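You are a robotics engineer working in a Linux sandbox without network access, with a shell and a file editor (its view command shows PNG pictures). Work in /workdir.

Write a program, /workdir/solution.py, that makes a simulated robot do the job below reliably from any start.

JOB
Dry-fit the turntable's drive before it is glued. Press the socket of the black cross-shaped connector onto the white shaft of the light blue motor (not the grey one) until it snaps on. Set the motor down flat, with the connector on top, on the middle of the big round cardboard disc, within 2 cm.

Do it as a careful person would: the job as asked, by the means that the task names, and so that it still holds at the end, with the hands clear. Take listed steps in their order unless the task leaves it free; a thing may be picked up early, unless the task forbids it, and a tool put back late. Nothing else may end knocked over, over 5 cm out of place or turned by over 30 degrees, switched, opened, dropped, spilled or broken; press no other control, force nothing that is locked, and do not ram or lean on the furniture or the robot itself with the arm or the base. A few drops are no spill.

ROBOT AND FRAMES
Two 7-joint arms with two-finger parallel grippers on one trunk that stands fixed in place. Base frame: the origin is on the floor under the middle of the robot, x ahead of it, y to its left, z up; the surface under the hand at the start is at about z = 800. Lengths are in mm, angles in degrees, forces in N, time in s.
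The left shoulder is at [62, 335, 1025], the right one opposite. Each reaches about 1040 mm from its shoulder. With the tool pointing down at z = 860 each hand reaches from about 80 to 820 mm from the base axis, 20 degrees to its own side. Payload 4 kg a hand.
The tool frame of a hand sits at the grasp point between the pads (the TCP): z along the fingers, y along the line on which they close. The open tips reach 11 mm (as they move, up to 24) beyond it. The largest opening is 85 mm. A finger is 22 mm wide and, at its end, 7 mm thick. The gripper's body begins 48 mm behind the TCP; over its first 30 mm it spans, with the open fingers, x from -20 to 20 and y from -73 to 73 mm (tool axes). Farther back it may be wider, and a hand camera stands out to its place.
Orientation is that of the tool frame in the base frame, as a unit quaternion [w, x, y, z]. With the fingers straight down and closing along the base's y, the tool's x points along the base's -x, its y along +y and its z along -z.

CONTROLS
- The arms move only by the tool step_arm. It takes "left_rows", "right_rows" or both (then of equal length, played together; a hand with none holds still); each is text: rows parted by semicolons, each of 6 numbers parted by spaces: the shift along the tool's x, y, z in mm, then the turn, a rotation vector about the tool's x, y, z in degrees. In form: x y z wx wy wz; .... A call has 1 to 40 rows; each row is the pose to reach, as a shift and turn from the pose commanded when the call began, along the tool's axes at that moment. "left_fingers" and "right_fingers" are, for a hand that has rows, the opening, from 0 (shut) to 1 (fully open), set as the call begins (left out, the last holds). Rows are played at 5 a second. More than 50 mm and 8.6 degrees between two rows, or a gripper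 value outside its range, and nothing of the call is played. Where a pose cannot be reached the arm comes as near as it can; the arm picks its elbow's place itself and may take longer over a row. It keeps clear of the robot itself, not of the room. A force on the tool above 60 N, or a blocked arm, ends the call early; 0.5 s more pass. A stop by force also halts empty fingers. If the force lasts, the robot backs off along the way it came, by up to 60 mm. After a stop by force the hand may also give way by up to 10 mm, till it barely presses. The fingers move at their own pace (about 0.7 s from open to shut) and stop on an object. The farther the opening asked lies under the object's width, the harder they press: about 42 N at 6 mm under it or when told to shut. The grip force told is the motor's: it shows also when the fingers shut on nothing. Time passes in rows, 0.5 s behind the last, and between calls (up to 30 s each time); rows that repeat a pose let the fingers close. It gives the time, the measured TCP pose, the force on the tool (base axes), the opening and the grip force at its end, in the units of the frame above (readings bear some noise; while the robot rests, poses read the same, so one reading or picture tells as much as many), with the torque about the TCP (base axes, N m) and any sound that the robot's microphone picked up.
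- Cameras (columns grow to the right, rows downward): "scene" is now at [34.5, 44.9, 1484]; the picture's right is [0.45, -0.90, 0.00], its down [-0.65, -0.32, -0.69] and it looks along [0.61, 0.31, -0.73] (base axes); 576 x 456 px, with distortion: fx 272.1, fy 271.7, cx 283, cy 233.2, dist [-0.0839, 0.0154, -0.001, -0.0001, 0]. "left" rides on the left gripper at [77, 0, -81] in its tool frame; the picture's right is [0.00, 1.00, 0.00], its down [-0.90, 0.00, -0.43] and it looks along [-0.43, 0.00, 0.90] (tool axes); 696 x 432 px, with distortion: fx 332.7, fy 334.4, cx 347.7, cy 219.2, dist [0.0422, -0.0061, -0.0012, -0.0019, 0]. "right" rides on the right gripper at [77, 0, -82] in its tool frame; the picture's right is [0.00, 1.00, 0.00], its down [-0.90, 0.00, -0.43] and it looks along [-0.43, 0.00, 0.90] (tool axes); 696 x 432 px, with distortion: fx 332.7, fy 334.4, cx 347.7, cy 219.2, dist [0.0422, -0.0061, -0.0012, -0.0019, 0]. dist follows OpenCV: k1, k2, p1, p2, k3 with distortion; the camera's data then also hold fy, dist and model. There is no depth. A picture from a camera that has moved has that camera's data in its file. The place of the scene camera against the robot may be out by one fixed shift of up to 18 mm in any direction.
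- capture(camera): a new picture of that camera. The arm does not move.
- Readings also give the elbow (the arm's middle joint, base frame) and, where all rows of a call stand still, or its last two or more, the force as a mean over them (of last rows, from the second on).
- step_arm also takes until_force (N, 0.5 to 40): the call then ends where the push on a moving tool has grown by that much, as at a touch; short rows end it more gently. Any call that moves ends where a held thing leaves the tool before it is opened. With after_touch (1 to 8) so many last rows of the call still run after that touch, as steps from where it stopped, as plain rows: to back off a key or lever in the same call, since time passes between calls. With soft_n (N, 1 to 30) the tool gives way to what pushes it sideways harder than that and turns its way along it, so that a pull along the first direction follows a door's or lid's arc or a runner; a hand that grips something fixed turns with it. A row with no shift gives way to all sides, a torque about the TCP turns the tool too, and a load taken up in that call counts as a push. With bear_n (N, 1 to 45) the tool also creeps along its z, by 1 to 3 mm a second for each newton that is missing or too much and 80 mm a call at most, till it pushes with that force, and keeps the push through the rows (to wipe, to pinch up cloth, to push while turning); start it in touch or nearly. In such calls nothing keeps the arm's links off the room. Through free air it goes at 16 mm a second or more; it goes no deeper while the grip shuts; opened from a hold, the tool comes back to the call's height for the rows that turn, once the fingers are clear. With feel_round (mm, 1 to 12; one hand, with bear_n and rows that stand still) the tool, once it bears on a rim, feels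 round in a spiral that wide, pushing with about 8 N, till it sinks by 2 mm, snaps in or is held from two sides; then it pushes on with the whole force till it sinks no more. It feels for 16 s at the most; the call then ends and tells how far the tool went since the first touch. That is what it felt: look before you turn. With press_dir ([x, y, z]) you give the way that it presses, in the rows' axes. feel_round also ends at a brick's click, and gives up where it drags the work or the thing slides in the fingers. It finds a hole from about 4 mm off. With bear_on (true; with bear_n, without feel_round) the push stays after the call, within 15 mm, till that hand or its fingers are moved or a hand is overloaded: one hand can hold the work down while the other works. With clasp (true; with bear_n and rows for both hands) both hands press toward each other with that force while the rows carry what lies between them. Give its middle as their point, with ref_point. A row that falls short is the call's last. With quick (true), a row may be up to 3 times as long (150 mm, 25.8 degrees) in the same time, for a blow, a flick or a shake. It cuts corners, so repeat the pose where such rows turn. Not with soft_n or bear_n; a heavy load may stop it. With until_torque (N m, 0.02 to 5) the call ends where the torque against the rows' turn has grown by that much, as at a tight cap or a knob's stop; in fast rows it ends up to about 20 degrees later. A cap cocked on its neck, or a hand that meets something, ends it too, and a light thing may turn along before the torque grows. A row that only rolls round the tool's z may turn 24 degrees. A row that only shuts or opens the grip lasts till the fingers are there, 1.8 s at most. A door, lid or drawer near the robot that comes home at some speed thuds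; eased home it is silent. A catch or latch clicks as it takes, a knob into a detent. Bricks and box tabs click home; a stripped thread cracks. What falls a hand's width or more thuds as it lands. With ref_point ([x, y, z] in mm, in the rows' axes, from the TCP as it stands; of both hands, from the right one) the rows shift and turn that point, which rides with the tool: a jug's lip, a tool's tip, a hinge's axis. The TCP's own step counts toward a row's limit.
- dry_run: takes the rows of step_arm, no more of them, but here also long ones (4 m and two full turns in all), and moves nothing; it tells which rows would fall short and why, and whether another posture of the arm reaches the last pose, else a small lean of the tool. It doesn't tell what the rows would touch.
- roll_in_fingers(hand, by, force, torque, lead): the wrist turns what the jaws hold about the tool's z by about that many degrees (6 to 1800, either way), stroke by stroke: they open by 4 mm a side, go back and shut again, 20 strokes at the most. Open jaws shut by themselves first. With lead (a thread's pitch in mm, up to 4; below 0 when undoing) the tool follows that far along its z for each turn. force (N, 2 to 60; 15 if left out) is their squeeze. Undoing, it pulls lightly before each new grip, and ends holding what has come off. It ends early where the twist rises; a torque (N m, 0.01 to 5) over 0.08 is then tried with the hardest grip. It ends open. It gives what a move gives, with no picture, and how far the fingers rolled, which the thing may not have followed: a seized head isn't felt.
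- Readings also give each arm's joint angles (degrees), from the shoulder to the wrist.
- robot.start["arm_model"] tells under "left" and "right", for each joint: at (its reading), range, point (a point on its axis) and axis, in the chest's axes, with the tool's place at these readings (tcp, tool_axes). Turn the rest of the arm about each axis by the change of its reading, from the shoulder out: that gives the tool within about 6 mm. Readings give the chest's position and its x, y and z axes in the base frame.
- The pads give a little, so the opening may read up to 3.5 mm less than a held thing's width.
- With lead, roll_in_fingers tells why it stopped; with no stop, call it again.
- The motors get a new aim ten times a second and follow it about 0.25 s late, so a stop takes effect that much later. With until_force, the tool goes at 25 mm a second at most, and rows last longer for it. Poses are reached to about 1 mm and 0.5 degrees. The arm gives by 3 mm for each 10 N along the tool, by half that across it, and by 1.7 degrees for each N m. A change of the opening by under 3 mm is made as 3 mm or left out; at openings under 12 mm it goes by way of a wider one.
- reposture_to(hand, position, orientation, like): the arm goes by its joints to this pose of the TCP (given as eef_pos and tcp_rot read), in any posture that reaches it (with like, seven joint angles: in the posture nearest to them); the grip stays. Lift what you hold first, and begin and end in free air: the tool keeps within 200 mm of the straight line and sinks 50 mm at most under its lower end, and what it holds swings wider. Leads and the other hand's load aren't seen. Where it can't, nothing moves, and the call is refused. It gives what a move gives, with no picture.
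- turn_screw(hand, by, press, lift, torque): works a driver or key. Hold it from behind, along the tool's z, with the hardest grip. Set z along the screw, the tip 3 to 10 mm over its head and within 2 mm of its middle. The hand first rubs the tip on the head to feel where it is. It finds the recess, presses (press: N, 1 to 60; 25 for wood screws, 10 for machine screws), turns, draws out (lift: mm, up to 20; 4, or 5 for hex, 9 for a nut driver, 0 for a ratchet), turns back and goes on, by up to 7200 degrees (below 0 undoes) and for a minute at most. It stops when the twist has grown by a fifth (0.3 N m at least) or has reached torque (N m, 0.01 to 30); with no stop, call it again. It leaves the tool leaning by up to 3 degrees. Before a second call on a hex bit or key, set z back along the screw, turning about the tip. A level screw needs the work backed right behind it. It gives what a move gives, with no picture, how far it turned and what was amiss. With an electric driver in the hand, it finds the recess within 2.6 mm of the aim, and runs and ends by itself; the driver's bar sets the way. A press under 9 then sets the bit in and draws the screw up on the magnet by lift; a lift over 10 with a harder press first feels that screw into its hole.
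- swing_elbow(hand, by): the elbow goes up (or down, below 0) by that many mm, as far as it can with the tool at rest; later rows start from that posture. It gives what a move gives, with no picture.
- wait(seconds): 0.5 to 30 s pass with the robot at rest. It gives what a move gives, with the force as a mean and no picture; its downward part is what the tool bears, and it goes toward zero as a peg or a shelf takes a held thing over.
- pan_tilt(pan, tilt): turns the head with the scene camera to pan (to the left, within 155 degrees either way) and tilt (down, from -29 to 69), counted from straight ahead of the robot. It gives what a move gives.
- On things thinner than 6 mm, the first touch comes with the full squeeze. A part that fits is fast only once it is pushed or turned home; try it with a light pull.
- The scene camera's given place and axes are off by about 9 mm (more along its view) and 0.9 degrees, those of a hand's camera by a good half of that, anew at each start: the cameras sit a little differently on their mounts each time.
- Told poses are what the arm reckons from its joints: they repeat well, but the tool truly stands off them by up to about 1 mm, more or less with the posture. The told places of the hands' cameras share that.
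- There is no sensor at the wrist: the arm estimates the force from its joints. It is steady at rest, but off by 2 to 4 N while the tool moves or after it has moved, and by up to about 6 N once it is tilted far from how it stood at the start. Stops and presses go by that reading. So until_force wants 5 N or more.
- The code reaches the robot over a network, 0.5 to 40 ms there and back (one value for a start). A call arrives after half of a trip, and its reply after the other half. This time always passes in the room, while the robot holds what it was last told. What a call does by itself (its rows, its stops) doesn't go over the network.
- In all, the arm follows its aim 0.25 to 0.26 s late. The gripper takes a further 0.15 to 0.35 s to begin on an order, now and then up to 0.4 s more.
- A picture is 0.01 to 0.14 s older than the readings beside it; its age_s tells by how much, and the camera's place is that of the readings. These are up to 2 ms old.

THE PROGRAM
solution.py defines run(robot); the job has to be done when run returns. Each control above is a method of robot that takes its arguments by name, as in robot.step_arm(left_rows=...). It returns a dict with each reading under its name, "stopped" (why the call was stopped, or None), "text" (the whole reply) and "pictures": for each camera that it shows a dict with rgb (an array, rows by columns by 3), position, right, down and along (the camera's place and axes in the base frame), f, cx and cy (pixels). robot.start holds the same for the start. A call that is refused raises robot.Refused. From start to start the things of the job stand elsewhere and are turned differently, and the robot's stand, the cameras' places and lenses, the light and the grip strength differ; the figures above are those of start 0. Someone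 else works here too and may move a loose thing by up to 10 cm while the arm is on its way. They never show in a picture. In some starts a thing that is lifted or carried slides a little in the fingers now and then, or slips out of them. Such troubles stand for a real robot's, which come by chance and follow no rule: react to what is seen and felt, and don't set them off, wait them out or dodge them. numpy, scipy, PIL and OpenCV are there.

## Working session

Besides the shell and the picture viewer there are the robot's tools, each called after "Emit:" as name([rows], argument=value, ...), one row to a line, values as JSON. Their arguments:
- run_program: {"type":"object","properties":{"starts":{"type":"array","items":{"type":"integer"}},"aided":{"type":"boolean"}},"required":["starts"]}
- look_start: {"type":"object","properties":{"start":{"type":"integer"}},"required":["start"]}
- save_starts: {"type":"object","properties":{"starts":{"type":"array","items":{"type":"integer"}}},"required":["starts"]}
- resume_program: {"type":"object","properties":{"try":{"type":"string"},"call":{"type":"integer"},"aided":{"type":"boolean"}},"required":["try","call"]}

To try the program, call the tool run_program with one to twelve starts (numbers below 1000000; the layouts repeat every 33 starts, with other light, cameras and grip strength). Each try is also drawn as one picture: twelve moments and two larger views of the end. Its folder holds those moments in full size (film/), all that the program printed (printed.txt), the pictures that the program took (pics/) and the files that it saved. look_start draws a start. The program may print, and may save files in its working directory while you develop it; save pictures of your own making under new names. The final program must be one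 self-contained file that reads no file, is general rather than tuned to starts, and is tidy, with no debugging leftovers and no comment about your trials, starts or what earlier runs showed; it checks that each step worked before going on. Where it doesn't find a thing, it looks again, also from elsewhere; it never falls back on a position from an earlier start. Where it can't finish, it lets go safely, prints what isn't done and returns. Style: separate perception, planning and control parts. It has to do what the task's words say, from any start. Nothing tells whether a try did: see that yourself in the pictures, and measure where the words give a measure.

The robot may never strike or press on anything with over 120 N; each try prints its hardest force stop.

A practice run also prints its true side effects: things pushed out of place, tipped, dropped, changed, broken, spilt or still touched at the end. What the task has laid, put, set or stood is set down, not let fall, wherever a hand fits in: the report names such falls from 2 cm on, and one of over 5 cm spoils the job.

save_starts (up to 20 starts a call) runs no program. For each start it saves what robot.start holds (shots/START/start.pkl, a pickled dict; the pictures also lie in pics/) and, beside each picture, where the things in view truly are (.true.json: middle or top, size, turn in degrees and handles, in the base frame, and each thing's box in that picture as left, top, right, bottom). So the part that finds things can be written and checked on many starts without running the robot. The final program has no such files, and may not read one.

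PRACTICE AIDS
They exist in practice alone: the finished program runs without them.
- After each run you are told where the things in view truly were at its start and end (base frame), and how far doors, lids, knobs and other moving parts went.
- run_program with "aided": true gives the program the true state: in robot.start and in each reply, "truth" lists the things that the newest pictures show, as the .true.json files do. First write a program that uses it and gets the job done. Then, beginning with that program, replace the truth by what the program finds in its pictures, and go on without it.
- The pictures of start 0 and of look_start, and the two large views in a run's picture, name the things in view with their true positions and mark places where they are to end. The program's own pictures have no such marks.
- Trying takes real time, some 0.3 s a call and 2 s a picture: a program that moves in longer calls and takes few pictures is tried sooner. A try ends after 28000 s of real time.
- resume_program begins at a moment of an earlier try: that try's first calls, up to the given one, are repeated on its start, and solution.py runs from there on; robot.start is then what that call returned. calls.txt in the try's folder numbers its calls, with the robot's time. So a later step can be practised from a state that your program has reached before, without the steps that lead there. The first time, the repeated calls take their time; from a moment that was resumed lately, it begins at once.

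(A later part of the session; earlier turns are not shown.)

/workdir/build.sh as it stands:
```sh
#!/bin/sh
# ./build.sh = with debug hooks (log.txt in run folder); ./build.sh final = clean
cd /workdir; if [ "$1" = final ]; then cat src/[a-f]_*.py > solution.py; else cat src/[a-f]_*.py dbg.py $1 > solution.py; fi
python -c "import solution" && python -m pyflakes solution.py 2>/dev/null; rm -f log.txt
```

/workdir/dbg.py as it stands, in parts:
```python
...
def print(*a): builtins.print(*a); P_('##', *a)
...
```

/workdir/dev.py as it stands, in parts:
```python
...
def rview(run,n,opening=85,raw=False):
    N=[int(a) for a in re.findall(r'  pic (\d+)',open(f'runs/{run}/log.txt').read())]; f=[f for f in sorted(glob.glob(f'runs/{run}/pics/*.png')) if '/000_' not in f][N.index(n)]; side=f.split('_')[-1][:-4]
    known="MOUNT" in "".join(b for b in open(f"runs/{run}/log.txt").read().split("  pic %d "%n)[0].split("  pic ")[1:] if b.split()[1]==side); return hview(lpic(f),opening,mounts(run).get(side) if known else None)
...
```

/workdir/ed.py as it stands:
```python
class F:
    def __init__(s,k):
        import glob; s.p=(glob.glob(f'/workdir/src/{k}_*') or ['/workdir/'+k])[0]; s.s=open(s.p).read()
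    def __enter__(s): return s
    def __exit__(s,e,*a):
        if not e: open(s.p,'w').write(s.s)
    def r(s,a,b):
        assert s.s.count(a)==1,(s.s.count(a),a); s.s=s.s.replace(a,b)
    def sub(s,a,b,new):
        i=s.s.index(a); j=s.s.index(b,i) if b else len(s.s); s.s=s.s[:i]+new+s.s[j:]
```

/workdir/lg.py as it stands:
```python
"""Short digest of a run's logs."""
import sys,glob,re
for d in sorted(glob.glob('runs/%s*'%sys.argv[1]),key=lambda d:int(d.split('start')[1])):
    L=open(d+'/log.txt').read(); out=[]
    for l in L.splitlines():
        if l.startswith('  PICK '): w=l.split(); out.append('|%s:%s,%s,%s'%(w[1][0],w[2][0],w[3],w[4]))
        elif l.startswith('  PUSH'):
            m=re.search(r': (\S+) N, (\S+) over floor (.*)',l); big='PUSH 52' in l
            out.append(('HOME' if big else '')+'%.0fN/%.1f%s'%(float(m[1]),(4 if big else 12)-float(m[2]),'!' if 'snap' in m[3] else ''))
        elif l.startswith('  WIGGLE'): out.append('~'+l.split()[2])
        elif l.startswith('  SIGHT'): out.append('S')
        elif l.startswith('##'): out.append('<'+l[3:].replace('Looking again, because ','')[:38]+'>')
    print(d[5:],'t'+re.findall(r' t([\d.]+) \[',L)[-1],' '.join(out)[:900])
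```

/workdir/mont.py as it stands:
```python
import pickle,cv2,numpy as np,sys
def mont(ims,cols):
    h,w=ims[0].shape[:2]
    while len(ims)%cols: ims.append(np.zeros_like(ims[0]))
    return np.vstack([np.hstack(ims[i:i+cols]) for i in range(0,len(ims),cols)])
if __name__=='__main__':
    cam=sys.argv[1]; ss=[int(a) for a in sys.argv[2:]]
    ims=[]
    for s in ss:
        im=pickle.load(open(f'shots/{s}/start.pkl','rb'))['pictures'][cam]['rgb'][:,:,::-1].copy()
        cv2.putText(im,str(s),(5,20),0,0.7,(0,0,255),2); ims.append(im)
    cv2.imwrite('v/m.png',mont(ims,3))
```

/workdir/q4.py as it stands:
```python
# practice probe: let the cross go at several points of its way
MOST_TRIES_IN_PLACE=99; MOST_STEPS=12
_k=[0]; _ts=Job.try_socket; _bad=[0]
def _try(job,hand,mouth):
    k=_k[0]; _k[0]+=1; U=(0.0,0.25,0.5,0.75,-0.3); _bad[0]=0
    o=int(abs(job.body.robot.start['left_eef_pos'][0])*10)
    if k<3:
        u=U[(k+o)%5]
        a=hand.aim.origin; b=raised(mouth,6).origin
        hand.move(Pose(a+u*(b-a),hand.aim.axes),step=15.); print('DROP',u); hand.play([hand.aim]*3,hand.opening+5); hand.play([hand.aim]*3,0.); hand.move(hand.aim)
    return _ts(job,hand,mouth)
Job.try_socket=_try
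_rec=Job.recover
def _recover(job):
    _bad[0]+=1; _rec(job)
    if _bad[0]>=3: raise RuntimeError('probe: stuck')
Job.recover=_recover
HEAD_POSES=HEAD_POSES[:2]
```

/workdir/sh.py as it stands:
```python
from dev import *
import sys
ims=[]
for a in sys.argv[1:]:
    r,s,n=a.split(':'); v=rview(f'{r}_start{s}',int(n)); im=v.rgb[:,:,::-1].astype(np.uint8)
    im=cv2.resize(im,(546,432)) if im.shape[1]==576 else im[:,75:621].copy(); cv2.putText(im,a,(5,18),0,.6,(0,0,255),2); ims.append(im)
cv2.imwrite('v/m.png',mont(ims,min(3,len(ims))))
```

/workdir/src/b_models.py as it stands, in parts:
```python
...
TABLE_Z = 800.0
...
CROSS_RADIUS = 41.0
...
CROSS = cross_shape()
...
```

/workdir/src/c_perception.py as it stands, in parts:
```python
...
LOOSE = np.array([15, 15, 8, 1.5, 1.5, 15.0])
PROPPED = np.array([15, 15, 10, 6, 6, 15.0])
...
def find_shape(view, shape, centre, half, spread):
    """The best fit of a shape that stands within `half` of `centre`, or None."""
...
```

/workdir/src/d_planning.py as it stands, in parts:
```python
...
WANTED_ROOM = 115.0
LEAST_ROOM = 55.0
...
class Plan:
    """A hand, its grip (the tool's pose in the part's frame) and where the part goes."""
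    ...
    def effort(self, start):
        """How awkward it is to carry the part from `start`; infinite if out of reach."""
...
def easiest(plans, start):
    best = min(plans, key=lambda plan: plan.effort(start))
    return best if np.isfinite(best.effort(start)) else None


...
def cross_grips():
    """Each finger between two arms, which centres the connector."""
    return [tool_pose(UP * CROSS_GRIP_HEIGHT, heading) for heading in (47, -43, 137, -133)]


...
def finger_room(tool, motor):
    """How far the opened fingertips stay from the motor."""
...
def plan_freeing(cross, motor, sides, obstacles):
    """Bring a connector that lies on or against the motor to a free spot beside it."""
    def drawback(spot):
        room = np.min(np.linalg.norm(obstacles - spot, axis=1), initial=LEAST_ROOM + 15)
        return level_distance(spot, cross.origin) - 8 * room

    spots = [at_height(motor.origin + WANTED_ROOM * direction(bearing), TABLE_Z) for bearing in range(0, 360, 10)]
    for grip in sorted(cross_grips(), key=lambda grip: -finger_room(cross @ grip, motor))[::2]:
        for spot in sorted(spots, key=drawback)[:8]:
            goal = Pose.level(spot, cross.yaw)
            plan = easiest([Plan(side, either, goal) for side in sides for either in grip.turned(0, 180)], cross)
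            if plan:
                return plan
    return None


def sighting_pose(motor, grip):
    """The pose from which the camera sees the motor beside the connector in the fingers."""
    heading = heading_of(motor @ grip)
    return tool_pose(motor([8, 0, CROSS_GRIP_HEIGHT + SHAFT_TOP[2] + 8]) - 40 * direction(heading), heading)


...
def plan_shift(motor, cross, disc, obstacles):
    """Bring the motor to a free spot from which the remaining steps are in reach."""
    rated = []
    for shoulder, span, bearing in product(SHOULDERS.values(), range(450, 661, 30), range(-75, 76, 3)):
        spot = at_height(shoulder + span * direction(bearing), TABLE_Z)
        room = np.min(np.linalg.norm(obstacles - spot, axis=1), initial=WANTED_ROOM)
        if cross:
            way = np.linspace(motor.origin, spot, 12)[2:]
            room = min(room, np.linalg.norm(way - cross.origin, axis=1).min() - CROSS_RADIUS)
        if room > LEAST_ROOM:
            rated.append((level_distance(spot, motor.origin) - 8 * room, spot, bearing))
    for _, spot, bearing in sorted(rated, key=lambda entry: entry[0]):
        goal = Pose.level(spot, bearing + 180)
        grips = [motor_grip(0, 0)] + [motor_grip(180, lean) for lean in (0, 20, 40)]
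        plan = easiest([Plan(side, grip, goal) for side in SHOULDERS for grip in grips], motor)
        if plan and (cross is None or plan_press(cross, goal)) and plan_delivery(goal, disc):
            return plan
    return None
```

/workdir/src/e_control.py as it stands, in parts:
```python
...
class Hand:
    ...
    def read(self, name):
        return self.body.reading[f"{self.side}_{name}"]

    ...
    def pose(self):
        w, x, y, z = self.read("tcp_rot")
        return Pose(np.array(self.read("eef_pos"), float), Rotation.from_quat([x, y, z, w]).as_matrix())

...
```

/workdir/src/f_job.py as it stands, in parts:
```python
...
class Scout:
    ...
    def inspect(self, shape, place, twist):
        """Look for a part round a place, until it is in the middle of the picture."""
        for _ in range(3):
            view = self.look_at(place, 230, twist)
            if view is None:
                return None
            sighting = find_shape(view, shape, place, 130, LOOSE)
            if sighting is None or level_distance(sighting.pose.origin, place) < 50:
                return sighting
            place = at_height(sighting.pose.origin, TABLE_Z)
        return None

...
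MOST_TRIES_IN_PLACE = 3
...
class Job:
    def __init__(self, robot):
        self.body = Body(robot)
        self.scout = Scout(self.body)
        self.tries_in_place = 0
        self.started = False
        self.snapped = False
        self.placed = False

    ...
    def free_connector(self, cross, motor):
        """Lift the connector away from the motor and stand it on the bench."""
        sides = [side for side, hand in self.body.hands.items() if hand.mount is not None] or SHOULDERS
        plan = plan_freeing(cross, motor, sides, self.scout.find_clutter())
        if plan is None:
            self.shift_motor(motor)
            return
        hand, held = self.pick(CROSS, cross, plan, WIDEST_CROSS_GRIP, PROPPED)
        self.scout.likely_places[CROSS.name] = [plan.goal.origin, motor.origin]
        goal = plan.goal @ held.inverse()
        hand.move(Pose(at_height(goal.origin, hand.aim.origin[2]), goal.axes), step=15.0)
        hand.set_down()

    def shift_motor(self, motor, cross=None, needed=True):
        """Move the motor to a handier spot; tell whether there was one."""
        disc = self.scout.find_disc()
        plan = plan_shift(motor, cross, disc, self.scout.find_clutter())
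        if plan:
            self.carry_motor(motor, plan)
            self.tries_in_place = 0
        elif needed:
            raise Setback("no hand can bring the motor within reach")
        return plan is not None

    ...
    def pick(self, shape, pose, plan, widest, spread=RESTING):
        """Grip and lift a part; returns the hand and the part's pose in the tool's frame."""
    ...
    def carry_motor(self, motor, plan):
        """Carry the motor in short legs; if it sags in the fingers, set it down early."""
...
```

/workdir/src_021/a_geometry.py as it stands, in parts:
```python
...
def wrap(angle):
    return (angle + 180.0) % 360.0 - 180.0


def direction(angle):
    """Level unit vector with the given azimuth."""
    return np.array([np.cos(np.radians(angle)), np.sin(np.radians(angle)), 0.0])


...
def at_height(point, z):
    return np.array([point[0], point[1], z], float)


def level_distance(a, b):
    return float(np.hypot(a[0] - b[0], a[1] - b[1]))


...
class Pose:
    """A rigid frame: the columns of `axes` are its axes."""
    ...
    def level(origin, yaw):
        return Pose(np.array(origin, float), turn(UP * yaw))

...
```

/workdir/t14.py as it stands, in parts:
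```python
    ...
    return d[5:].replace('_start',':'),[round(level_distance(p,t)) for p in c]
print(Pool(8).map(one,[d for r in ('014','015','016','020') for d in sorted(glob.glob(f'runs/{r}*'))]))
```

Emit:
run_program(starts=[10,21,3], aided=true)

```text
start 10: the program ran to its end; ended at 297 s after 217 calls; force stops 0; side effects: none; picture: runs/025_start10/film.png
truly, at the start (base frame, mm): blue motor shaft middle [480.0, 29.0, 830.0], turned to 0.0 degrees (shut 0.0, open 360.0); blue turntable motor middle [491.0, 10.0, 812.0], turned -60.0 degrees; cardboard disc middle top [800.0, -50.0, 804.0], turned -90.0 degrees; black cross connector middle [546.0, -148.0, 807.0], turned -90.0 degrees; super glue tube middle [699.0, -348.0, 805.0], turned 118.0 degrees; super glue tube cap middle [726.0, -334.0, 806.0], turned 118.0 degrees; big cardboard offcut middle [695.0, 269.0, 802.0], turned -88.0 degrees; pencil middle [725.0, -475.0, 804.0], turned -76.0 degrees
truly, at the end (base frame, mm): blue motor shaft middle [809.0, -40.0, 834.0], turned to 0.0 degrees (shut 0.0, open 360.0); blue turntable motor middle [793.0, -55.0, 816.0], turned -139.0 degrees; cardboard disc middle top [801.0, -50.0, 804.0], turned -90.0 degrees; small cardboard offcut middle [691.0, -609.0, 802.0], turned 1.0 degrees; big cardboard offcut middle [695.0, 269.0, 802.0], turned -88.0 degrees; motor lead connector middle [715.0, 566.0, 805.0], turned -32.0 degrees; pencil middle [725.0, -475.0, 804.0], turned -76.0 degrees; super glue tube middle [699.0, -348.0, 805.0], turned 118.0 degrees; motor lead middle [678.0, 722.0, 811.0]
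truly, parts that move: blue motor shaft turns from 0 (shut) to 360 (open) degrees: 0 at the start, 0 to 0 on the way, 0 at the end; dial turns from 0 (shut) to 355 (open) degrees: 0 at the start, 0 to 0 on the way, 0 at the end
DROP 0.5
Looking again, because the right hand lost what it held.
DROP 0.75
Looking again, because the left hand lost what it held.
DROP -0.3
Looking again, because the left hand lost what it held.
Done: the connector is snapped on and the motor stands on the disc's middle.

start 21: the program crashed; ended at 171 s after 113 calls; force stops 0; side effects: none; picture: runs/025_start21/film.png
truly, at the start (base frame, mm): blue motor shaft middle [532.0, -17.0, 830.0], turned to 0.0 degrees (shut 0.0, open 360.0); blue turntable motor middle [530.0, 4.0, 812.0], turned 95.0 degrees; cardboard disc middle top [800.0, -50.0, 804.0], turned -90.0 degrees; black cross connector middle [546.0, -148.0, 807.0], turned -90.0 degrees; super glue tube middle [699.0, -348.0, 805.0], turned 118.0 degrees; super glue tube cap middle [726.0, -334.0, 806.0], turned 118.0 degrees; big cardboard offcut middle [695.0, 269.0, 802.0], turned -88.0 degrees; pencil middle [725.0, -475.0, 804.0], turned -76.0 degrees
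truly, at the end (base frame, mm): blue motor shaft middle [532.0, -17.0, 830.0], turned to -0.0 degrees (shut 0.0, open 360.0); blue turntable motor middle [530.0, 5.0, 812.0], turned 95.0 degrees; black cross connector middle [501.0, -40.0, 808.0], turned 142.0 degrees; cardboard disc middle [799.0, -50.0, 804.0], turned -90.0 degrees; super glue tube middle [699.0, -348.0, 805.0], turned 118.0 degrees; big cardboard offcut middle [695.0, 269.0, 802.0], turned -88.0 degrees; motor lead connector middle [715.0, 566.0, 805.0], turned -32.0 degrees; motor lead middle [678.0, 722.0, 811.0]
truly, parts that move: blue motor shaft turns from 0 (shut) to 360 (open) degrees: 0 at the start, 0 to 0 on the way, -0 at the end
DROP 0.25
Looking again, because the right hand lost what it held.
DROP 0.5
Looking again, because the right hand lost what it held.
Looking again, because the fingers met something on the way down.
Looking again, because the connector is not where it was.
Traceback (most recent call last):
  File "solution.py", line 1330, in run
    job.advance()
    ~~~~~~~~~~~^^
  File "solution.py", line 1355, in g
    r = f(*a, **k)
  File "solution.py", line 1152, in advance
    self.bring_together(motor, edge_distance(sighting.view, motor.origin) < EDGE_ROOM)
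    ~~~~~~~~~~~~~~~~~~~^^^^^^^^^^^^^^^^^^^^^^^^^^^^^^^^^^^^^^^^^^^^^^^^^^^^^^^^^^^^^^^
  File "solution.py", line 1166, in bring_together
    self.free_connector(levelled(sighting.pose), motor)
    ~~~~~~~~~~~~~~~~~~~^^^^^^^^^^^^^^^^^^^^^^^^^^^^^^^^
  File "solution.py", line 1180, in free_connector
    hand, held = self.pick(CROSS, cross, plan, WIDEST_CROSS_GRIP, PROPPED)
                 ~~~~~~~~~^^^^^^^^^^^^^^^^^^^^^^^^^^^^^^^^^^^^^^^^^^^^^^^^
  File "solution.py", line 1355, in g
    r = f(*a, **k)
  File "solution.py", line 1225, in pick
    hand, pose = self.hover(plan.side, shape, pose, plan.grip, spread)
                 ~~~~~~~~~~^^^^^^^^^^^^^^^^^^^^^^^^^^^^^^^^^^^^^^^^^^^
  File "solution.py", line 1221, in hover
    raise Setback(f"the {shape.name} is not where it was")
<run_path>.Setback: the connector is not where it was

During handling of the above exception, another exception occurred:

Traceback (most recent call last):
  File "solution.py", line 1333, in run
    job.recover()
    ~~~~~~~~~~~^^
  File "solution.py", line 1403, in _recover
    if _bad[0]>=3: raise RuntimeError('probe: stuck')
                   ^^^^^^^^^^^^^^^^^^^^^^^^^^^^^^^^^^
RuntimeError: probe: stuck

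start 3: the program ran to its end; ended at 343 s after 250 calls; force stops 0; side effects: none; picture: runs/025_start3/film.png
truly, at the start (base frame, mm): blue motor shaft middle [528.0, 43.0, 830.0], turned to 0.0 degrees (shut 0.0, open 360.0); blue turntable motor middle [507.0, 38.0, 812.0], turned -167.0 degrees; cardboard disc middle top [800.0, -50.0, 804.0], turned -90.0 degrees; black cross connector middle [546.0, -148.0, 807.0], turned -90.0 degrees; super glue tube middle [699.0, -348.0, 805.0], turned 118.0 degrees; super glue tube cap middle [726.0, -334.0, 806.0], turned 118.0 degrees; big cardboard offcut middle [695.0, 269.0, 802.0], turned -88.0 degrees; pencil middle [725.0, -475.0, 804.0], turned -76.0 degrees; middle black plastic scrap middle [835.0, -338.0, 801.0], turned -115.0 degrees; cardboard disc middle [799.0, -49.0, 804.0], turned -90.0 degrees
truly, at the end (base frame, mm): blue turntable motor middle [793.0, -50.0, 816.0], turned -178.0 degrees; cardboard disc middle top [801.0, -50.0, 804.0], turned -90.0 degrees; small cardboard offcut middle [692.0, -609.0, 802.0], turned 1.0 degrees; big cardboard offcut middle [695.0, 269.0, 802.0], turned -88.0 degrees; motor lead connector middle [715.0, 566.0, 805.0], turned -32.0 degrees; pencil middle [725.0, -475.0, 804.0], turned -76.0 degrees; super glue tube middle [699.0, -348.0, 805.0], turned 118.0 degrees; motor lead middle [678.0, 722.0, 811.0]
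truly, parts that move: blue motor shaft turns from 0 (shut) to 360 (open) degrees: 0 at the start, 0 to 0 on the way, 0 at the end; dial turns from 0 (shut) to 355 (open) degrees: 0 at the start, 0 to 0 on the way, 0 at the end
DROP 0.25
Looking again, because the right hand lost what it held.
DROP 0.5
Looking again, because the left hand lost what it held.
DROP 0.75
Looking again, because the left hand lost what it held.
Done: the connector is snapped on and the motor stands on the disc's middle.
```

```bash
cd /workdir; python lg.py 025
```

```text
025_start3 t343.0 |c:r,h137,l0 S <DROP 0.25> <the right hand lost what it held.> |c:r,h137,l0 |c:l,h137,l0 S <DROP 0.5> <the left hand lost what it held.> |c:l,h137,l0 |c:l,h137,l0 S <DROP 0.75> <the left hand lost what it held.> |c:l,h137,l0 |c:l,h137,l0 S 13N/1.6 ~3.0 15N/3.1 21N/4.0 HOME31N/0.4! |m:r,h-180,l20 <Done: the connector is snapped on and >
025_start10 t296.6 |c:r,h137,l0 S <DROP 0.5> <the right hand lost what it held.> |c:r,h137,l0 |c:l,h47,l0 S <DROP 0.75> <the left hand lost what it held.> |c:l,h47,l0 |c:l,h47,l0 S <DROP -0.3> <the left hand lost what it held.> |c:l,h47,l0 |c:l,h47,l0 S 6N/3.5 14N/5.0 14N/9.0! |m:r,h-180,l20 <Done: the connector is snapped on and >
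025_start21 t171.3 |c:r,h47,l0 S <DROP 0.25> <the right hand lost what it held.> |c:r,h-43,l0 |c:r,h-43,l0 S <DROP 0.5> <the right hand lost what it held.> |c:r,h-43,l0 <the fingers met something on the way d> |c:r,h137,l0 <the connector is not where it was.>
```

```bash
cd /workdir; tac runs/025_start21/log.txt | awk '{print} /DROP/{exit}' | tac | grep -E "DROP|##|pic|FIND|PICK| U " | head -50 | cut -c1-170
```

```text
## DROP 0.5
## Looking again, because the right hand lost what it held.
  pic 79 right
  FIND motor [531.9  -2.3 800. ] -> ('[532.   -2.3 800.5] yaw 94.9 tilt 0.4', 'q0.91 s1.00', None, 'blue 0.28')
  pic 81 right
  FIND connector [589.9 -96.4 800. ] -> None
  pic 83 right
  FIND connector [531.9  -2.3 800. ] -> ('[492.4 -53.7 778.9] yaw -40.0 tilt 9.8', 'q0.70 s1.00', None, '')
  pic 85 right
  FIND connector [492.4 -53.7 800. ] -> ('[498.5 -41.6 791.6] yaw 141.2 tilt 11.7', 'q0.78 s1.00', None, '')
  pic 89 scene
  PICK connector right h-43 l0 goal [458.1 -90.4 800. ] yaw 141.2 tilt 0.0
  pic 91 right
  FIND connector [498.7 -44.3 791.3] -> ('[500.8 -36.3 802.3] yaw 142.6 tilt 19.1', 'q0.91 s1.00', None, '')
    93 R t141.9 [499.6 -40.7 840.7] h99 l0.2 F [-0.8, -1.0, 1.3] op 50.7 j7 30.3 U stopped in row 10 (right hand): the force on the tool changed by as much as was asked; 
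## Looking again, because the fingers met something on the way down.
  pic 97 right
  FIND motor [532.   -2.3 800. ] -> ('[531.6  -2.5 800.6] yaw 94.5 tilt 0.6', 'q0.88 s1.00', None, 'blue 0.28')
  pic 99 right
  FIND connector [498.5 -41.6 800. ] -> None
  pic 103 scene
  pic 105 right
  FIND connector [514. -42. 800.] -> ('[493.3 -50.1 777.5] yaw -38.5 tilt 1.9', 'q0.67 s1.00', None, '')
  pic 109 scene
  PICK connector right h137 l0 goal [457.7 -90.6 800. ] yaw -38.5 tilt 0.0
  pic 111 right
  FIND connector [493.3 -50.5 777.5] -> ('[500.8 -35.6 801.9] yaw 142.3 tilt 18.6', 'q0.91 s1.00', None, '')
## Looking again, because the connector is not where it was.
```

```bash
cd /workdir && python sh.py 025:21:85 025:21:91 025:21:99
```

```text
(no output)
```

View /workdir/v/m.png

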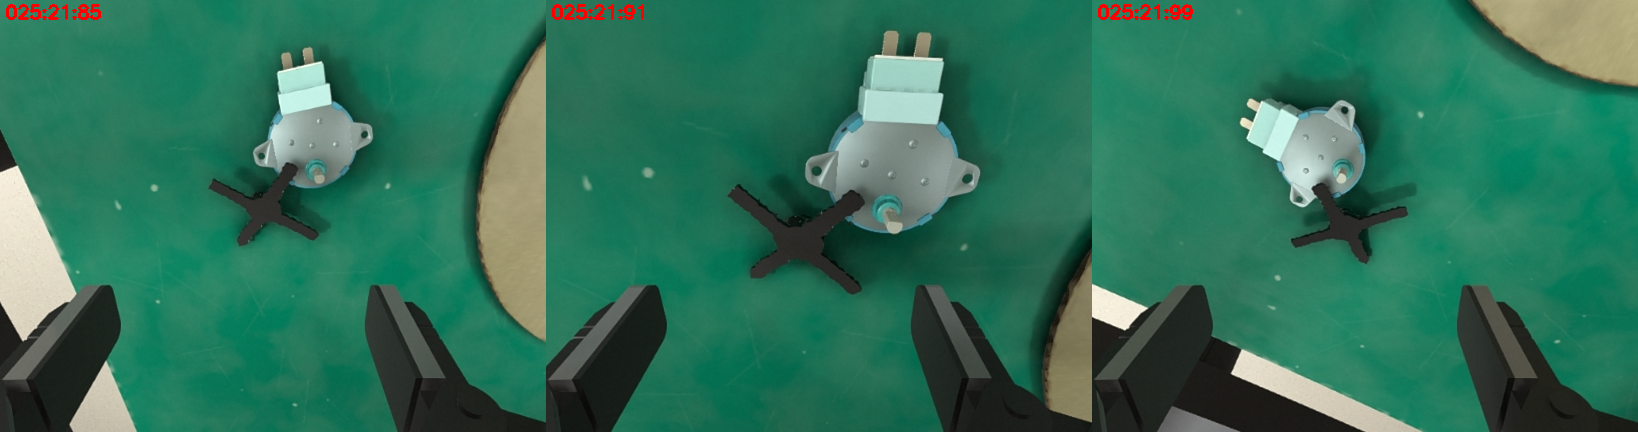

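```bash
cd /workdir && export OMP_NUM_THREADS=1 && cat > e3.py <<'EOF'
from ed import F
with F('d') as f:
    f.sub('''    spots = [at_height(motor.origin + WANTED''','''def sighting_pose''','''    grips = [grip for grip in cross_grips() if finger_room(cross @ grip, motor) > 0]
    spots = [at_height(motor.origin + WANTED_ROOM * direction(angle), TABLE_Z) for angle in range(0, 360, 10)]
    for spot in sorted(spots, key=drawback)[:8]:
        goal = Pose.level(spot, cross.yaw)
        plan = easiest([Plan(side, grip, goal) for side in sides for grip in grips], cross)
        if plan:
            return plan
    return None


''')
    f.r('''    best = min(plans, key=lambda plan: plan.effort(start))
    return best if np.isfinite(best.effort(start)) else None
''','''    best = min(plans, key=lambda plan: plan.effort(start), default=None)
    return best if best and np.isfinite(best.effort(start)) else None
''')
    f.r('''            way = np.linspace(motor.origin, spot, 12)[2:]
            room = min(room, np.linalg.norm(way - cross.origin, axis=1).min() - CROSS_RADIUS)
''','''            way = [point for point in np.linspace(motor.origin, spot, 12)
                   if level_distance(point, motor.origin) > LEAST_ROOM]
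            room = min(room, *(level_distance(point, cross.origin) - CROSS_RADIUS for point in way + [spot]))
''')
with F('f') as f:
    f.r('''        if plan is None:
            self.shift_motor(motor)
            return
        hand, held = self.pick(CROSS''','''        if plan is None or self.tries_in_place > MOST_TRIES_IN_PLACE:
            self.shift_motor(motor, cross)
            return
        self.tries_in_place += 1
        hand, held = self.pick(CROSS''')
    f.r('''        if plan:
            self.carry_motor(motor, plan)
            self.tries_in_place = 0
''','''        self.tries_in_place = 0
        if plan:
            self.carry_motor(motor, plan)
''')
    f.r('find_shape(view, shape, place, 130, LOOSE)','find_shape(view, shape, place, 130, PROPPED if shape is CROSS else LOOSE)')
EOF
python e3.py; cat > t15.py <<'EOF'
from dev import *
from multiprocessing import Pool
def one(d):
    L=open(d+'/log.txt').read(); out=[]; state=0
    for b in L.split('  pic ')[1:]:
        n=int(b.split()[0]); m=re.search(r"FIND connector \[(.*?)\] -> (.*)",b)
        if m and not state:
            c=np.array(m[1].split(),float); v=rview(d[5:],n); s=find_shape(v,CROSS,c,130,PROPPED)
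            o=re.search(r"\[(.*?)\] yaw (\S+) tilt (\S+)', 'q(\S+)",m[2])
            if o and s:
                dd=np.linalg.norm(np.array(o[1].split(),float)-s.pose.origin); dy=abs(wrap(float(o[2])-s.pose.yaw))
                out.append('%.2f'%s.quality if dd<4 and dy<4 else '<%d d%.0f y%.0f q%s>%.2f z%.0f t%.0f>'%(n,dd,dy,o[4],s.quality,s.pose.origin[2],s.pose.tilt))
            elif o or s: out.append('<%d %s %s>'%(n,o and o[4],s and (s.pose.origin.round(),round(s.quality,2),round(s.pose.tilt))))
        if '  PICK ' in b: state=1
        if 'ADVANCE' in b: state=0
    return d[5:].replace('_start',':')+' '+' '.join(out)
print('; '.join(Pool(8).map(one,[d for r in ('014','015','016','020','023','024','025') for d in sorted(glob.glob(f'runs/{r}*'))])))
EOF
python t15.py
```

```text
014:0 0.99; 014:16 0.99; 014:17 1.00 0.99 0.99 1.00 0.99 1.00 1.00 0.99 1.00 0.99 1.00 1.00 1.00 0.99 1.00 0.99 1.00 0.99 1.00 1.00 1.00 0.99 0.99 0.98 0.98 0.98 0.99 0.99 0.99 0.99; 014:2 0.98; 014:4 1.00; 014:7 1.00; 015:1 1.00; 015:11 1.00; 015:12 1.00; 015:17 1.00 0.99; 015:5 0.99; 015:6 1.00; 015:8 1.00; 015:9 1.00; 016:13 0.99; 016:14 0.99; 016:15 0.99; 016:18 0.99; 016:19 1.00 0.99; 016:20 0.99; 016:21 1.00; 016:22 0.99; 016:23 1.00; 020:24 0.99; 020:25 0.99; 020:26 1.00; 020:27 0.98; 020:28 1.00; 020:29 0.99; 020:30 0.98; 020:31 1.00; 020:32 0.99 1.00; 023:28 1.00 <41 d3 y4 q0.77>0.96 z800 t15> 1.00 1.00 <90 d5 y4 q0.78>0.97 z803 t17> 0.94 1.00 <131 None (array([367.,  91., 801.]), 0.82, 53)> 1.00 0.99; 024:10 1.00 0.95 0.99; 024:12 0.99 0.99 0.99 0.92 0.96 0.99 0.99 0.98; 024:21 1.00; 024:25 1.00 0.96 0.99 0.98 0.99 0.98 0.94 1.00; 024:3 1.00 <47 d9 y4 q0.83>0.90 z804 t20> 1.00 0.98 1.00; 024:6 1.00 1.00 0.99 0.97 0.92 1.00 0.98 1.00 0.99; 025:10 1.00 0.95 1.00 0.79 1.00 0.99 0.98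; 025:21 0.99 <41 d7 y2 q0.85>0.98 z802 t17> 0.99 0.99 <83 d31 y178 q0.70>0.95 z803 t19> <85 d12 y1 q0.78>0.96 z802 t19> <99 None (array([498., -39., 792.]), 0.65, 20)> <105 d30 y179 q0.67>0.95 z803 t18>; 025:3 1.00 0.99 0.99 1.00 0.80 1.00 0.95 0.95 0.98
```

```bash
cd /workdir && awk '/pic 129/{f=1} f' runs/023_start28/log.txt | grep -E "DROP|##|pic|FIND|PICK| U " | head -22 | cut -c1-150; python sh.py 023:28:129 023:28:131
```

```text
  pic 129 right
  FIND motor [474.4  -7.9 800. ] -> ('[473.8  -6.  800.6] yaw -173.5 tilt 0.9', 'q0.92 s1.00', None, 'blue 0.25')
  pic 131 right
  FIND connector [438.5 100.3 800. ] -> None
  pic 135 scene
  pic 137 right
  FIND connector [456. -34. 800.] -> ('[435.  -53.9 799.2] yaw -134.6 tilt 4.4', 'q0.89 s1.00', None, '')
  pic 141 scene
  PICK connector left h47 l0 goal [ 434.4 -114.   800. ] yaw -134.6 tilt 0.0
  pic 143 left
  FIND connector [434.3 -54.7 799.1] -> ('[436.9 -52.9 802.1] yaw -132.1 tilt 12.2', 'q0.94 s1.00', None, '')
    145 L t226.1 [434.8 -54.3 827.5] h-85 l0.3 F [0.3, 0.9, -0.3] op 51.1 j7 22.3 U  
  PICKED 33.7
    149 L t232.5 [ 434.9 -114.   827.5] h-87 l0.3 F [-0.1, 1.2, -0.8] op 33.7 j7 22.4 U stopped in row 7 (left hand): the force on the tool changed by
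  pic 153 left
  FIND motor [473.8  -6.  800. ] -> ('[474.2  -8.  801.6] yaw -173.3 tilt 1.1', 'q0.93 s1.00', None, 'blue 0.23')
  pic 156 right
  FIND connector [ 434.4 -114.   800. ] -> ('[ 437.6 -112.7  800.3] yaw -135.3 tilt 0.5', 'q0.99 s1.00', None, '')
  PICK connector left h137 l0 goal [488.1  -6.3 836. ] yaw -173.3 tilt 0.0
  pic 159 left
  FIND connector [ 437.6 -112.7  800. ] -> ('[ 437.1 -112.8  800.3] yaw -135.7 tilt 0.2', 'q0.98 s1.00', None, '')
    161 L t257.5 [ 436.8 -112.6  825.6] h1 l0.3 F [0.1, 1.1, -0.5] op 51.1 j7 -57.0 U  
```

View /workdir/v/m.png

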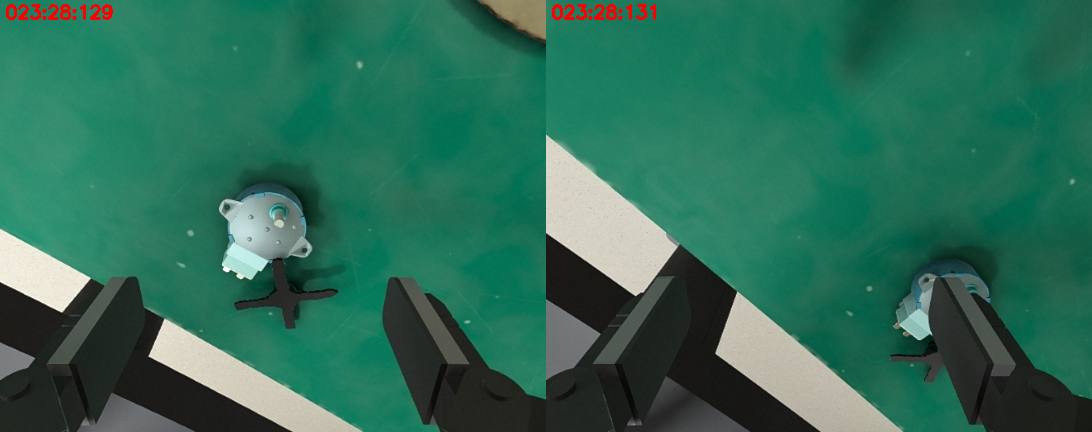

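```bash
cd /workdir && python - <<'EOF'
from ed import F
with F('c') as f:
    f.r('if fit.quality > 0.62 and fit.seen > (0.25 if fit.rider else 0.6):','if fit.quality > 0.62 and fit.seen > (0.25 if fit.rider else 0.6) and fit.pose.tilt < 32:')
EOF
sed -i 's/_bad\[0\]>=3/_bad[0]>=5/; s/MOST_TRIES_IN_PLACE=99; MOST_STEPS=12/MOST_STEPS=16/; s/_bad\[0\]=0$/_bad[0]=0; job.tries_in_place=1/' q4.py; ./build.sh q4.py
```

```text
(no output)
```

Emit:
run_program(starts=[21,5,30], aided=true)

```text
start 21: the program crashed; ended at 190 s after 127 calls; force stops 0; side effects: connector tipped; picture: runs/026_start21/film.png
truly, at the start (base frame, mm): blue motor shaft middle [532.0, -17.0, 830.0], turned to 0.0 degrees (shut 0.0, open 360.0); blue turntable motor middle [530.0, 4.0, 812.0], turned 95.0 degrees; cardboard disc middle top [800.0, -50.0, 804.0], turned -90.0 degrees; black cross connector middle [546.0, -148.0, 807.0], turned -90.0 degrees; super glue tube middle [699.0, -348.0, 805.0], turned 118.0 degrees; super glue tube cap middle [726.0, -334.0, 806.0], turned 118.0 degrees; big cardboard offcut middle [695.0, 269.0, 802.0], turned -88.0 degrees; pencil middle [725.0, -475.0, 804.0], turned -76.0 degrees
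truly, at the end (base frame, mm): 
truly, parts that move: blue motor shaft turns from 0 (shut) to 360 (open) degrees: 0 at the start, 0 to 0 on the way, -0 at the end; dial turns from 0 (shut) to 355 (open) degrees: 0 at the start, 0 to 0 on the way, 0 at the end
DROP 0.25
Looking again, because the right hand lost what it held.
Looking again, because the fingers met something on the way down.
Looking again, because the connector is not where it was.
Looking again, because the grip is wrong: the fingers are 20 mm apart.
Looking again, because the connector is not where it was.
Traceback (most recent call last):
  File "solution.py", line 1332, in run
    job.advance()
    ~~~~~~~~~~~^^
  File "solution.py", line 1357, in g
    r = f(*a, **k)
  File "solution.py", line 1153, in advance
    self.bring_together(motor, edge_distance(sighting.view, motor.origin) < EDGE_ROOM)
    ~~~~~~~~~~~~~~~~~~~^^^^^^^^^^^^^^^^^^^^^^^^^^^^^^^^^^^^^^^^^^^^^^^^^^^^^^^^^^^^^^^
  File "solution.py", line 1172, in bring_together
    self.start_connector(cross, motor, plan)
    ~~~~~~~~~~~~~~~~~~~~^^^^^^^^^^^^^^^^^^^^
  File "solution.py", line 1252, in start_connector
    hand, held = self.pick(CROSS, cross, plan, WIDEST_CROSS_GRIP)
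                 ~~~~~~~~~^^^^^^^^^^^^^^^^^^^^^^^^^^^^^^^^^^^^^^^
  File "solution.py", line 1357, in g
    r = f(*a, **k)
  File "solution.py", line 1227, in pick
    hand, pose = self.hover(plan.side, shape, pose, plan.grip, spread)
                 ~~~~~~~~~~^^^^^^^^^^^^^^^^^^^^^^^^^^^^^^^^^^^^^^^^^^^
  File "solution.py", line 1223, in hover
    raise Setback(f"the {shape.name} is not where it was")
<run_path>.Setback: the connector is not where it was

During handling of the above exception, another exception occurred:

Traceback (most recent call last):
  File "solution.py", line 1335, in run
    job.recover()
    ~~~~~~~~~~~^^
  File "solution.py", line 1405, in _recover
    if _bad[0]>=5: raise RuntimeError('probe: stuck')
                   ^^^^^^^^^^^^^^^^^^^^^^^^^^^^^^^^^^
RuntimeError: probe: stuck

start 5: the program ran to its end; ended at 326 s after 240 calls; force stops 0; side effects: none; picture: runs/026_start5/film.png
truly, at the start (base frame, mm): blue motor shaft middle [475.0, 13.0, 830.0], turned to 0.0 degrees (shut 0.0, open 360.0); blue turntable motor middle [492.0, 28.0, 812.0], turned 42.0 degrees; cardboard disc middle top [800.0, 0.0, 804.0], turned -90.0 degrees; big cardboard offcut middle [695.0, 319.0, 802.0], turned -88.0 degrees; black cross connector middle [546.0, -98.0, 807.0], turned -90.0 degrees; super glue tube middle [699.0, -298.0, 805.0], turned 118.0 degrees; super glue tube cap middle [726.0, -284.0, 806.0], turned 118.0 degrees
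truly, at the end (base frame, mm): blue turntable motor middle [793.0, 4.0, 816.0], turned 156.0 degrees; cardboard disc middle top [800.0, 0.0, 804.0], turned -90.0 degrees; small cardboard offcut middle [692.0, -559.0, 802.0], turned 1.0 degrees; big cardboard offcut middle [695.0, 319.0, 802.0], turned -88.0 degrees; pencil middle [725.0, -425.0, 804.0], turned -76.0 degrees; motor lead connector middle [715.0, 616.0, 805.0], turned -32.0 degrees; super glue tube middle [699.0, -298.0, 805.0], turned 118.0 degrees
truly, parts that move: blue motor shaft turns from 0 (shut) to 360 (open) degrees: 0 at the start, 0 to 0 on the way, -0 at the end; dial turns from 0 (shut) to 355 (open) degrees: 0 at the start, 0 to 0 on the way, 0 at the end; right turn button turns from 0 (shut) to 90 (open) degrees: -0 at the start, -0 to -0 on the way, -0 at the end; grey motor shaft turns from 0 (shut) to 360 (open) degrees: 0 at the start, 0 to 0 on the way, 0 at the end
DROP -0.3
Looking again, because the right hand lost what it held.
DROP 0.0
Looking again, because the right hand lost what it held.
DROP 0.25
Looking again, because the right hand lost what it held.
Done: the connector is snapped on and the motor stands on the disc's middle.

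start 30: the program ran to its end; ended at 295 s after 233 calls; force stops 0; side effects: none; picture: runs/026_start30/film.png
truly, at the start (base frame, mm): blue motor shaft middle [492.0, 296.0, 830.0], turned to 0.0 degrees (shut 0.0, open 360.0); blue turntable motor middle [470.0, 296.0, 812.0], turned -178.0 degrees; cardboard disc middle top [750.0, 0.0, 804.0], turned -90.0 degrees; black cross connector middle [496.0, -98.0, 807.0], turned -90.0 degrees; big cardboard offcut middle [645.0, 319.0, 802.0], turned -88.0 degrees; super glue tube middle [649.0, -298.0, 805.0], turned 118.0 degrees; cardboard disc middle [749.0, 0.0, 804.0], turned -90.0 degrees; right turn button middle [762.0, 459.0, 835.0], turned to -0.0 degrees (shut 0.0, open 90.0); middle black plastic scrap middle [785.0, -288.0, 801.0], turned -115.0 degrees; pencil middle [675.0, -425.0, 804.0], turned -76.0 degrees; motor lead connector middle [665.0, 616.0, 805.0], turned -32.0 degrees; plywood display base middle [780.0, 500.0, 816.0], turned 180.0 degrees; long black plastic scrap middle [855.0, -292.0, 801.0], turned -28.0 degrees
truly, at the end (base frame, mm): blue turntable motor middle [743.0, 2.0, 816.0], turned 154.0 degrees; cardboard disc middle top [750.0, 0.0, 804.0], turned -90.0 degrees; small cardboard offcut middle [641.0, -559.0, 802.0], turned 1.0 degrees; big cardboard offcut middle [645.0, 319.0, 802.0], turned -88.0 degrees; pencil middle [675.0, -425.0, 804.0], turned -76.0 degrees; motor lead connector middle [665.0, 616.0, 805.0], turned -32.0 degrees; super glue tube middle [649.0, -298.0, 805.0], turned 118.0 degrees; glue stick in the gun middle [751.0, -663.0, 913.0], slid to 0.0 (shut 0.0, open 72.0); motor lead middle [628.0, 772.0, 811.0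]; glue gun cord middle [649.0, -770.0, 810.0]; plywood display base middle [780.0, 500.0, 816.0], turned 180.0 degrees
truly, parts that move: blue motor shaft turns from 0 (shut) to 360 (open) degrees: 0 at the start, 0 to 0 on the way, -0 at the end; right turn button turns from 0 (shut) to 90 (open) degrees: -0 at the start, -0 to -0 on the way, -0 at the end; glue stick in the gun slides from 0 (shut) to 72 (open) mm: 0 at the start, 0 to 0 on the way, 0 at the end; dial turns from 0 (shut) to 355 (open) degrees: 0 at the start, 0 to 0 on the way, 0 at the end; grey motor shaft turns from 0 (shut) to 360 (open) degrees: 0 at the start, 0 to 0 on the way, 0 at the end
DROP 0.75
Looking again, because the left hand lost what it held.
DROP -0.3
Looking again, because the left hand lost what it held.
DROP 0.0
Looking again, because the left hand lost what it held.
Done: the connector is snapped on and the motor stands on the disc's middle.
```

```bash
cd /workdir && python lg.py 026
```

```text
026_start5 t325.6 |c:r,h47,l0 S <DROP -0.3> <the right hand lost what it held.> |c:r,h47,l0 |c:r,h-43,l0 S <DROP 0.0> <the right hand lost what it held.> |c:r,h-43,l0 |c:r,h-43,l0 S <DROP 0.25> <the right hand lost what it held.> |c:r,h-43,l0 |c:r,h-43,l0 S 12N/0.5 ~2.4 15N/3.8 22N/4.4 HOME25N/-0.6! |m:l,h-180,l15 <Done: the connector is snapped on and >
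026_start21 t190.0 |c:r,h47,l0 S <DROP 0.25> <the right hand lost what it held.> |c:r,h47,l0 <the fingers met something on the way d> |c:r,h-43,l0 <the connector is not where it was.> |m:l,h-180,l0 |c:r,h-133,l0 <the grip is wrong: the fingers are 20 > |c:r,h-43,l0 <the connector is not where it was.>
026_start30 t295.1 |c:l,h137,l0 S <DROP 0.75> <the left hand lost what it held.> |c:l,h137,l0 |c:l,h137,l0 S <DROP -0.3> <the left hand lost what it held.> |c:l,h137,l0 |c:l,h137,l0 S <DROP 0.0> <the left hand lost what it held.> |c:l,h137,l0 |c:l,h-133,l0 S 15N/1.6 ~4.9 15N/5.3 20N/5.6 HOME18N/0.0! |m:l,h-180,l15 <Done: the connector is snapped on and >
```

```bash
cd /workdir; tac runs/026_start21/log.txt | awk '{print} /DROP/{exit}' | tac | grep -E "DROP|##|pic|FIND conn|PICK| U " | head -40 | cut -c1-150
```

```text
## DROP 0.25
## Looking again, because the right hand lost what it held.
  pic 39 right
  pic 41 right
  FIND connector [ 543.2 -139.6  800. ] -> ('[594.5 -27.  795.1] yaw -178.8 tilt 6.9', 'q0.82 s0.92', None, '')
  pic 43 right
  FIND connector [594.5 -27.  800. ] -> ('[596.9 -21.7 793.3] yaw 2.0 tilt 8.5', 'q0.79 s1.00', None, '')
  pic 47 scene
  PICK connector right h47 l0 goal [ 590.  -101.9  800. ] yaw 2.0 tilt 0.0
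  pic 49 right
  FIND connector [595.  -21.2 793.1] -> ('[596.3 -21.5 791.7] yaw 3.4 tilt 9.4', 'q0.75 s1.00', None, '')
    51 R t86.6 [595.9 -20.6 832.9] h50 l0.3 F [-1.8, -0.9, 0.6] op 50.7 j7 -2.1 U stopped in row 10 (right hand): the force on the tool changed by as 
## Looking again, because the fingers met something on the way down.
  pic 55 right
  pic 57 right
  FIND connector [596.9 -21.7 800. ] -> ('[598.5 -21.  796.3] yaw 2.3 tilt 9.3', 'q0.83 s1.00', None, '')
  PICK connector right h-43 l0 goal [522.  -21.3 836. ] yaw 96.5 tilt 0.0
  pic 59 right
  FIND connector [598.5 -21.  800. ] -> None
  pic 61 right
  FIND connector [598.5 -21.  800. ] -> ('[596.7 -25.  799.3] yaw -179.7 tilt 0.2', 'q0.63 s1.00', None, '')
## Looking again, because the connector is not where it was.
  pic 65 right
  pic 67 right
  FIND connector [598.5 -21.  800. ] -> ('[598.7 -20.7 797.1] yaw 2.4 tilt 9.5', 'q0.78 s1.00', None, '')
  pic 71 scene
  pic 73 right
  pic 77 scene
  PICK motor left h-180 l0 goal [443.8 -46.8 800. ] yaw 135.0 tilt 0.0
  pic 79 left
  pic 81 left
  pic 83 left
  pic 85 left
  pic 87 left
    89 L t143.7 [515.7  25.3 826.5] h-83 l0.3 F [-0.7, -1.6, -0.9] op 51.2 j7 31.9 U  
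  PICKED 26.8
  pic 92 left
  pic 94 left
  pic 96 left
  pic 98 left
```

```bash
cd /workdir && python sh.py 026:21:39 026:21:49 026:21:59
```

```text
(no output)
```

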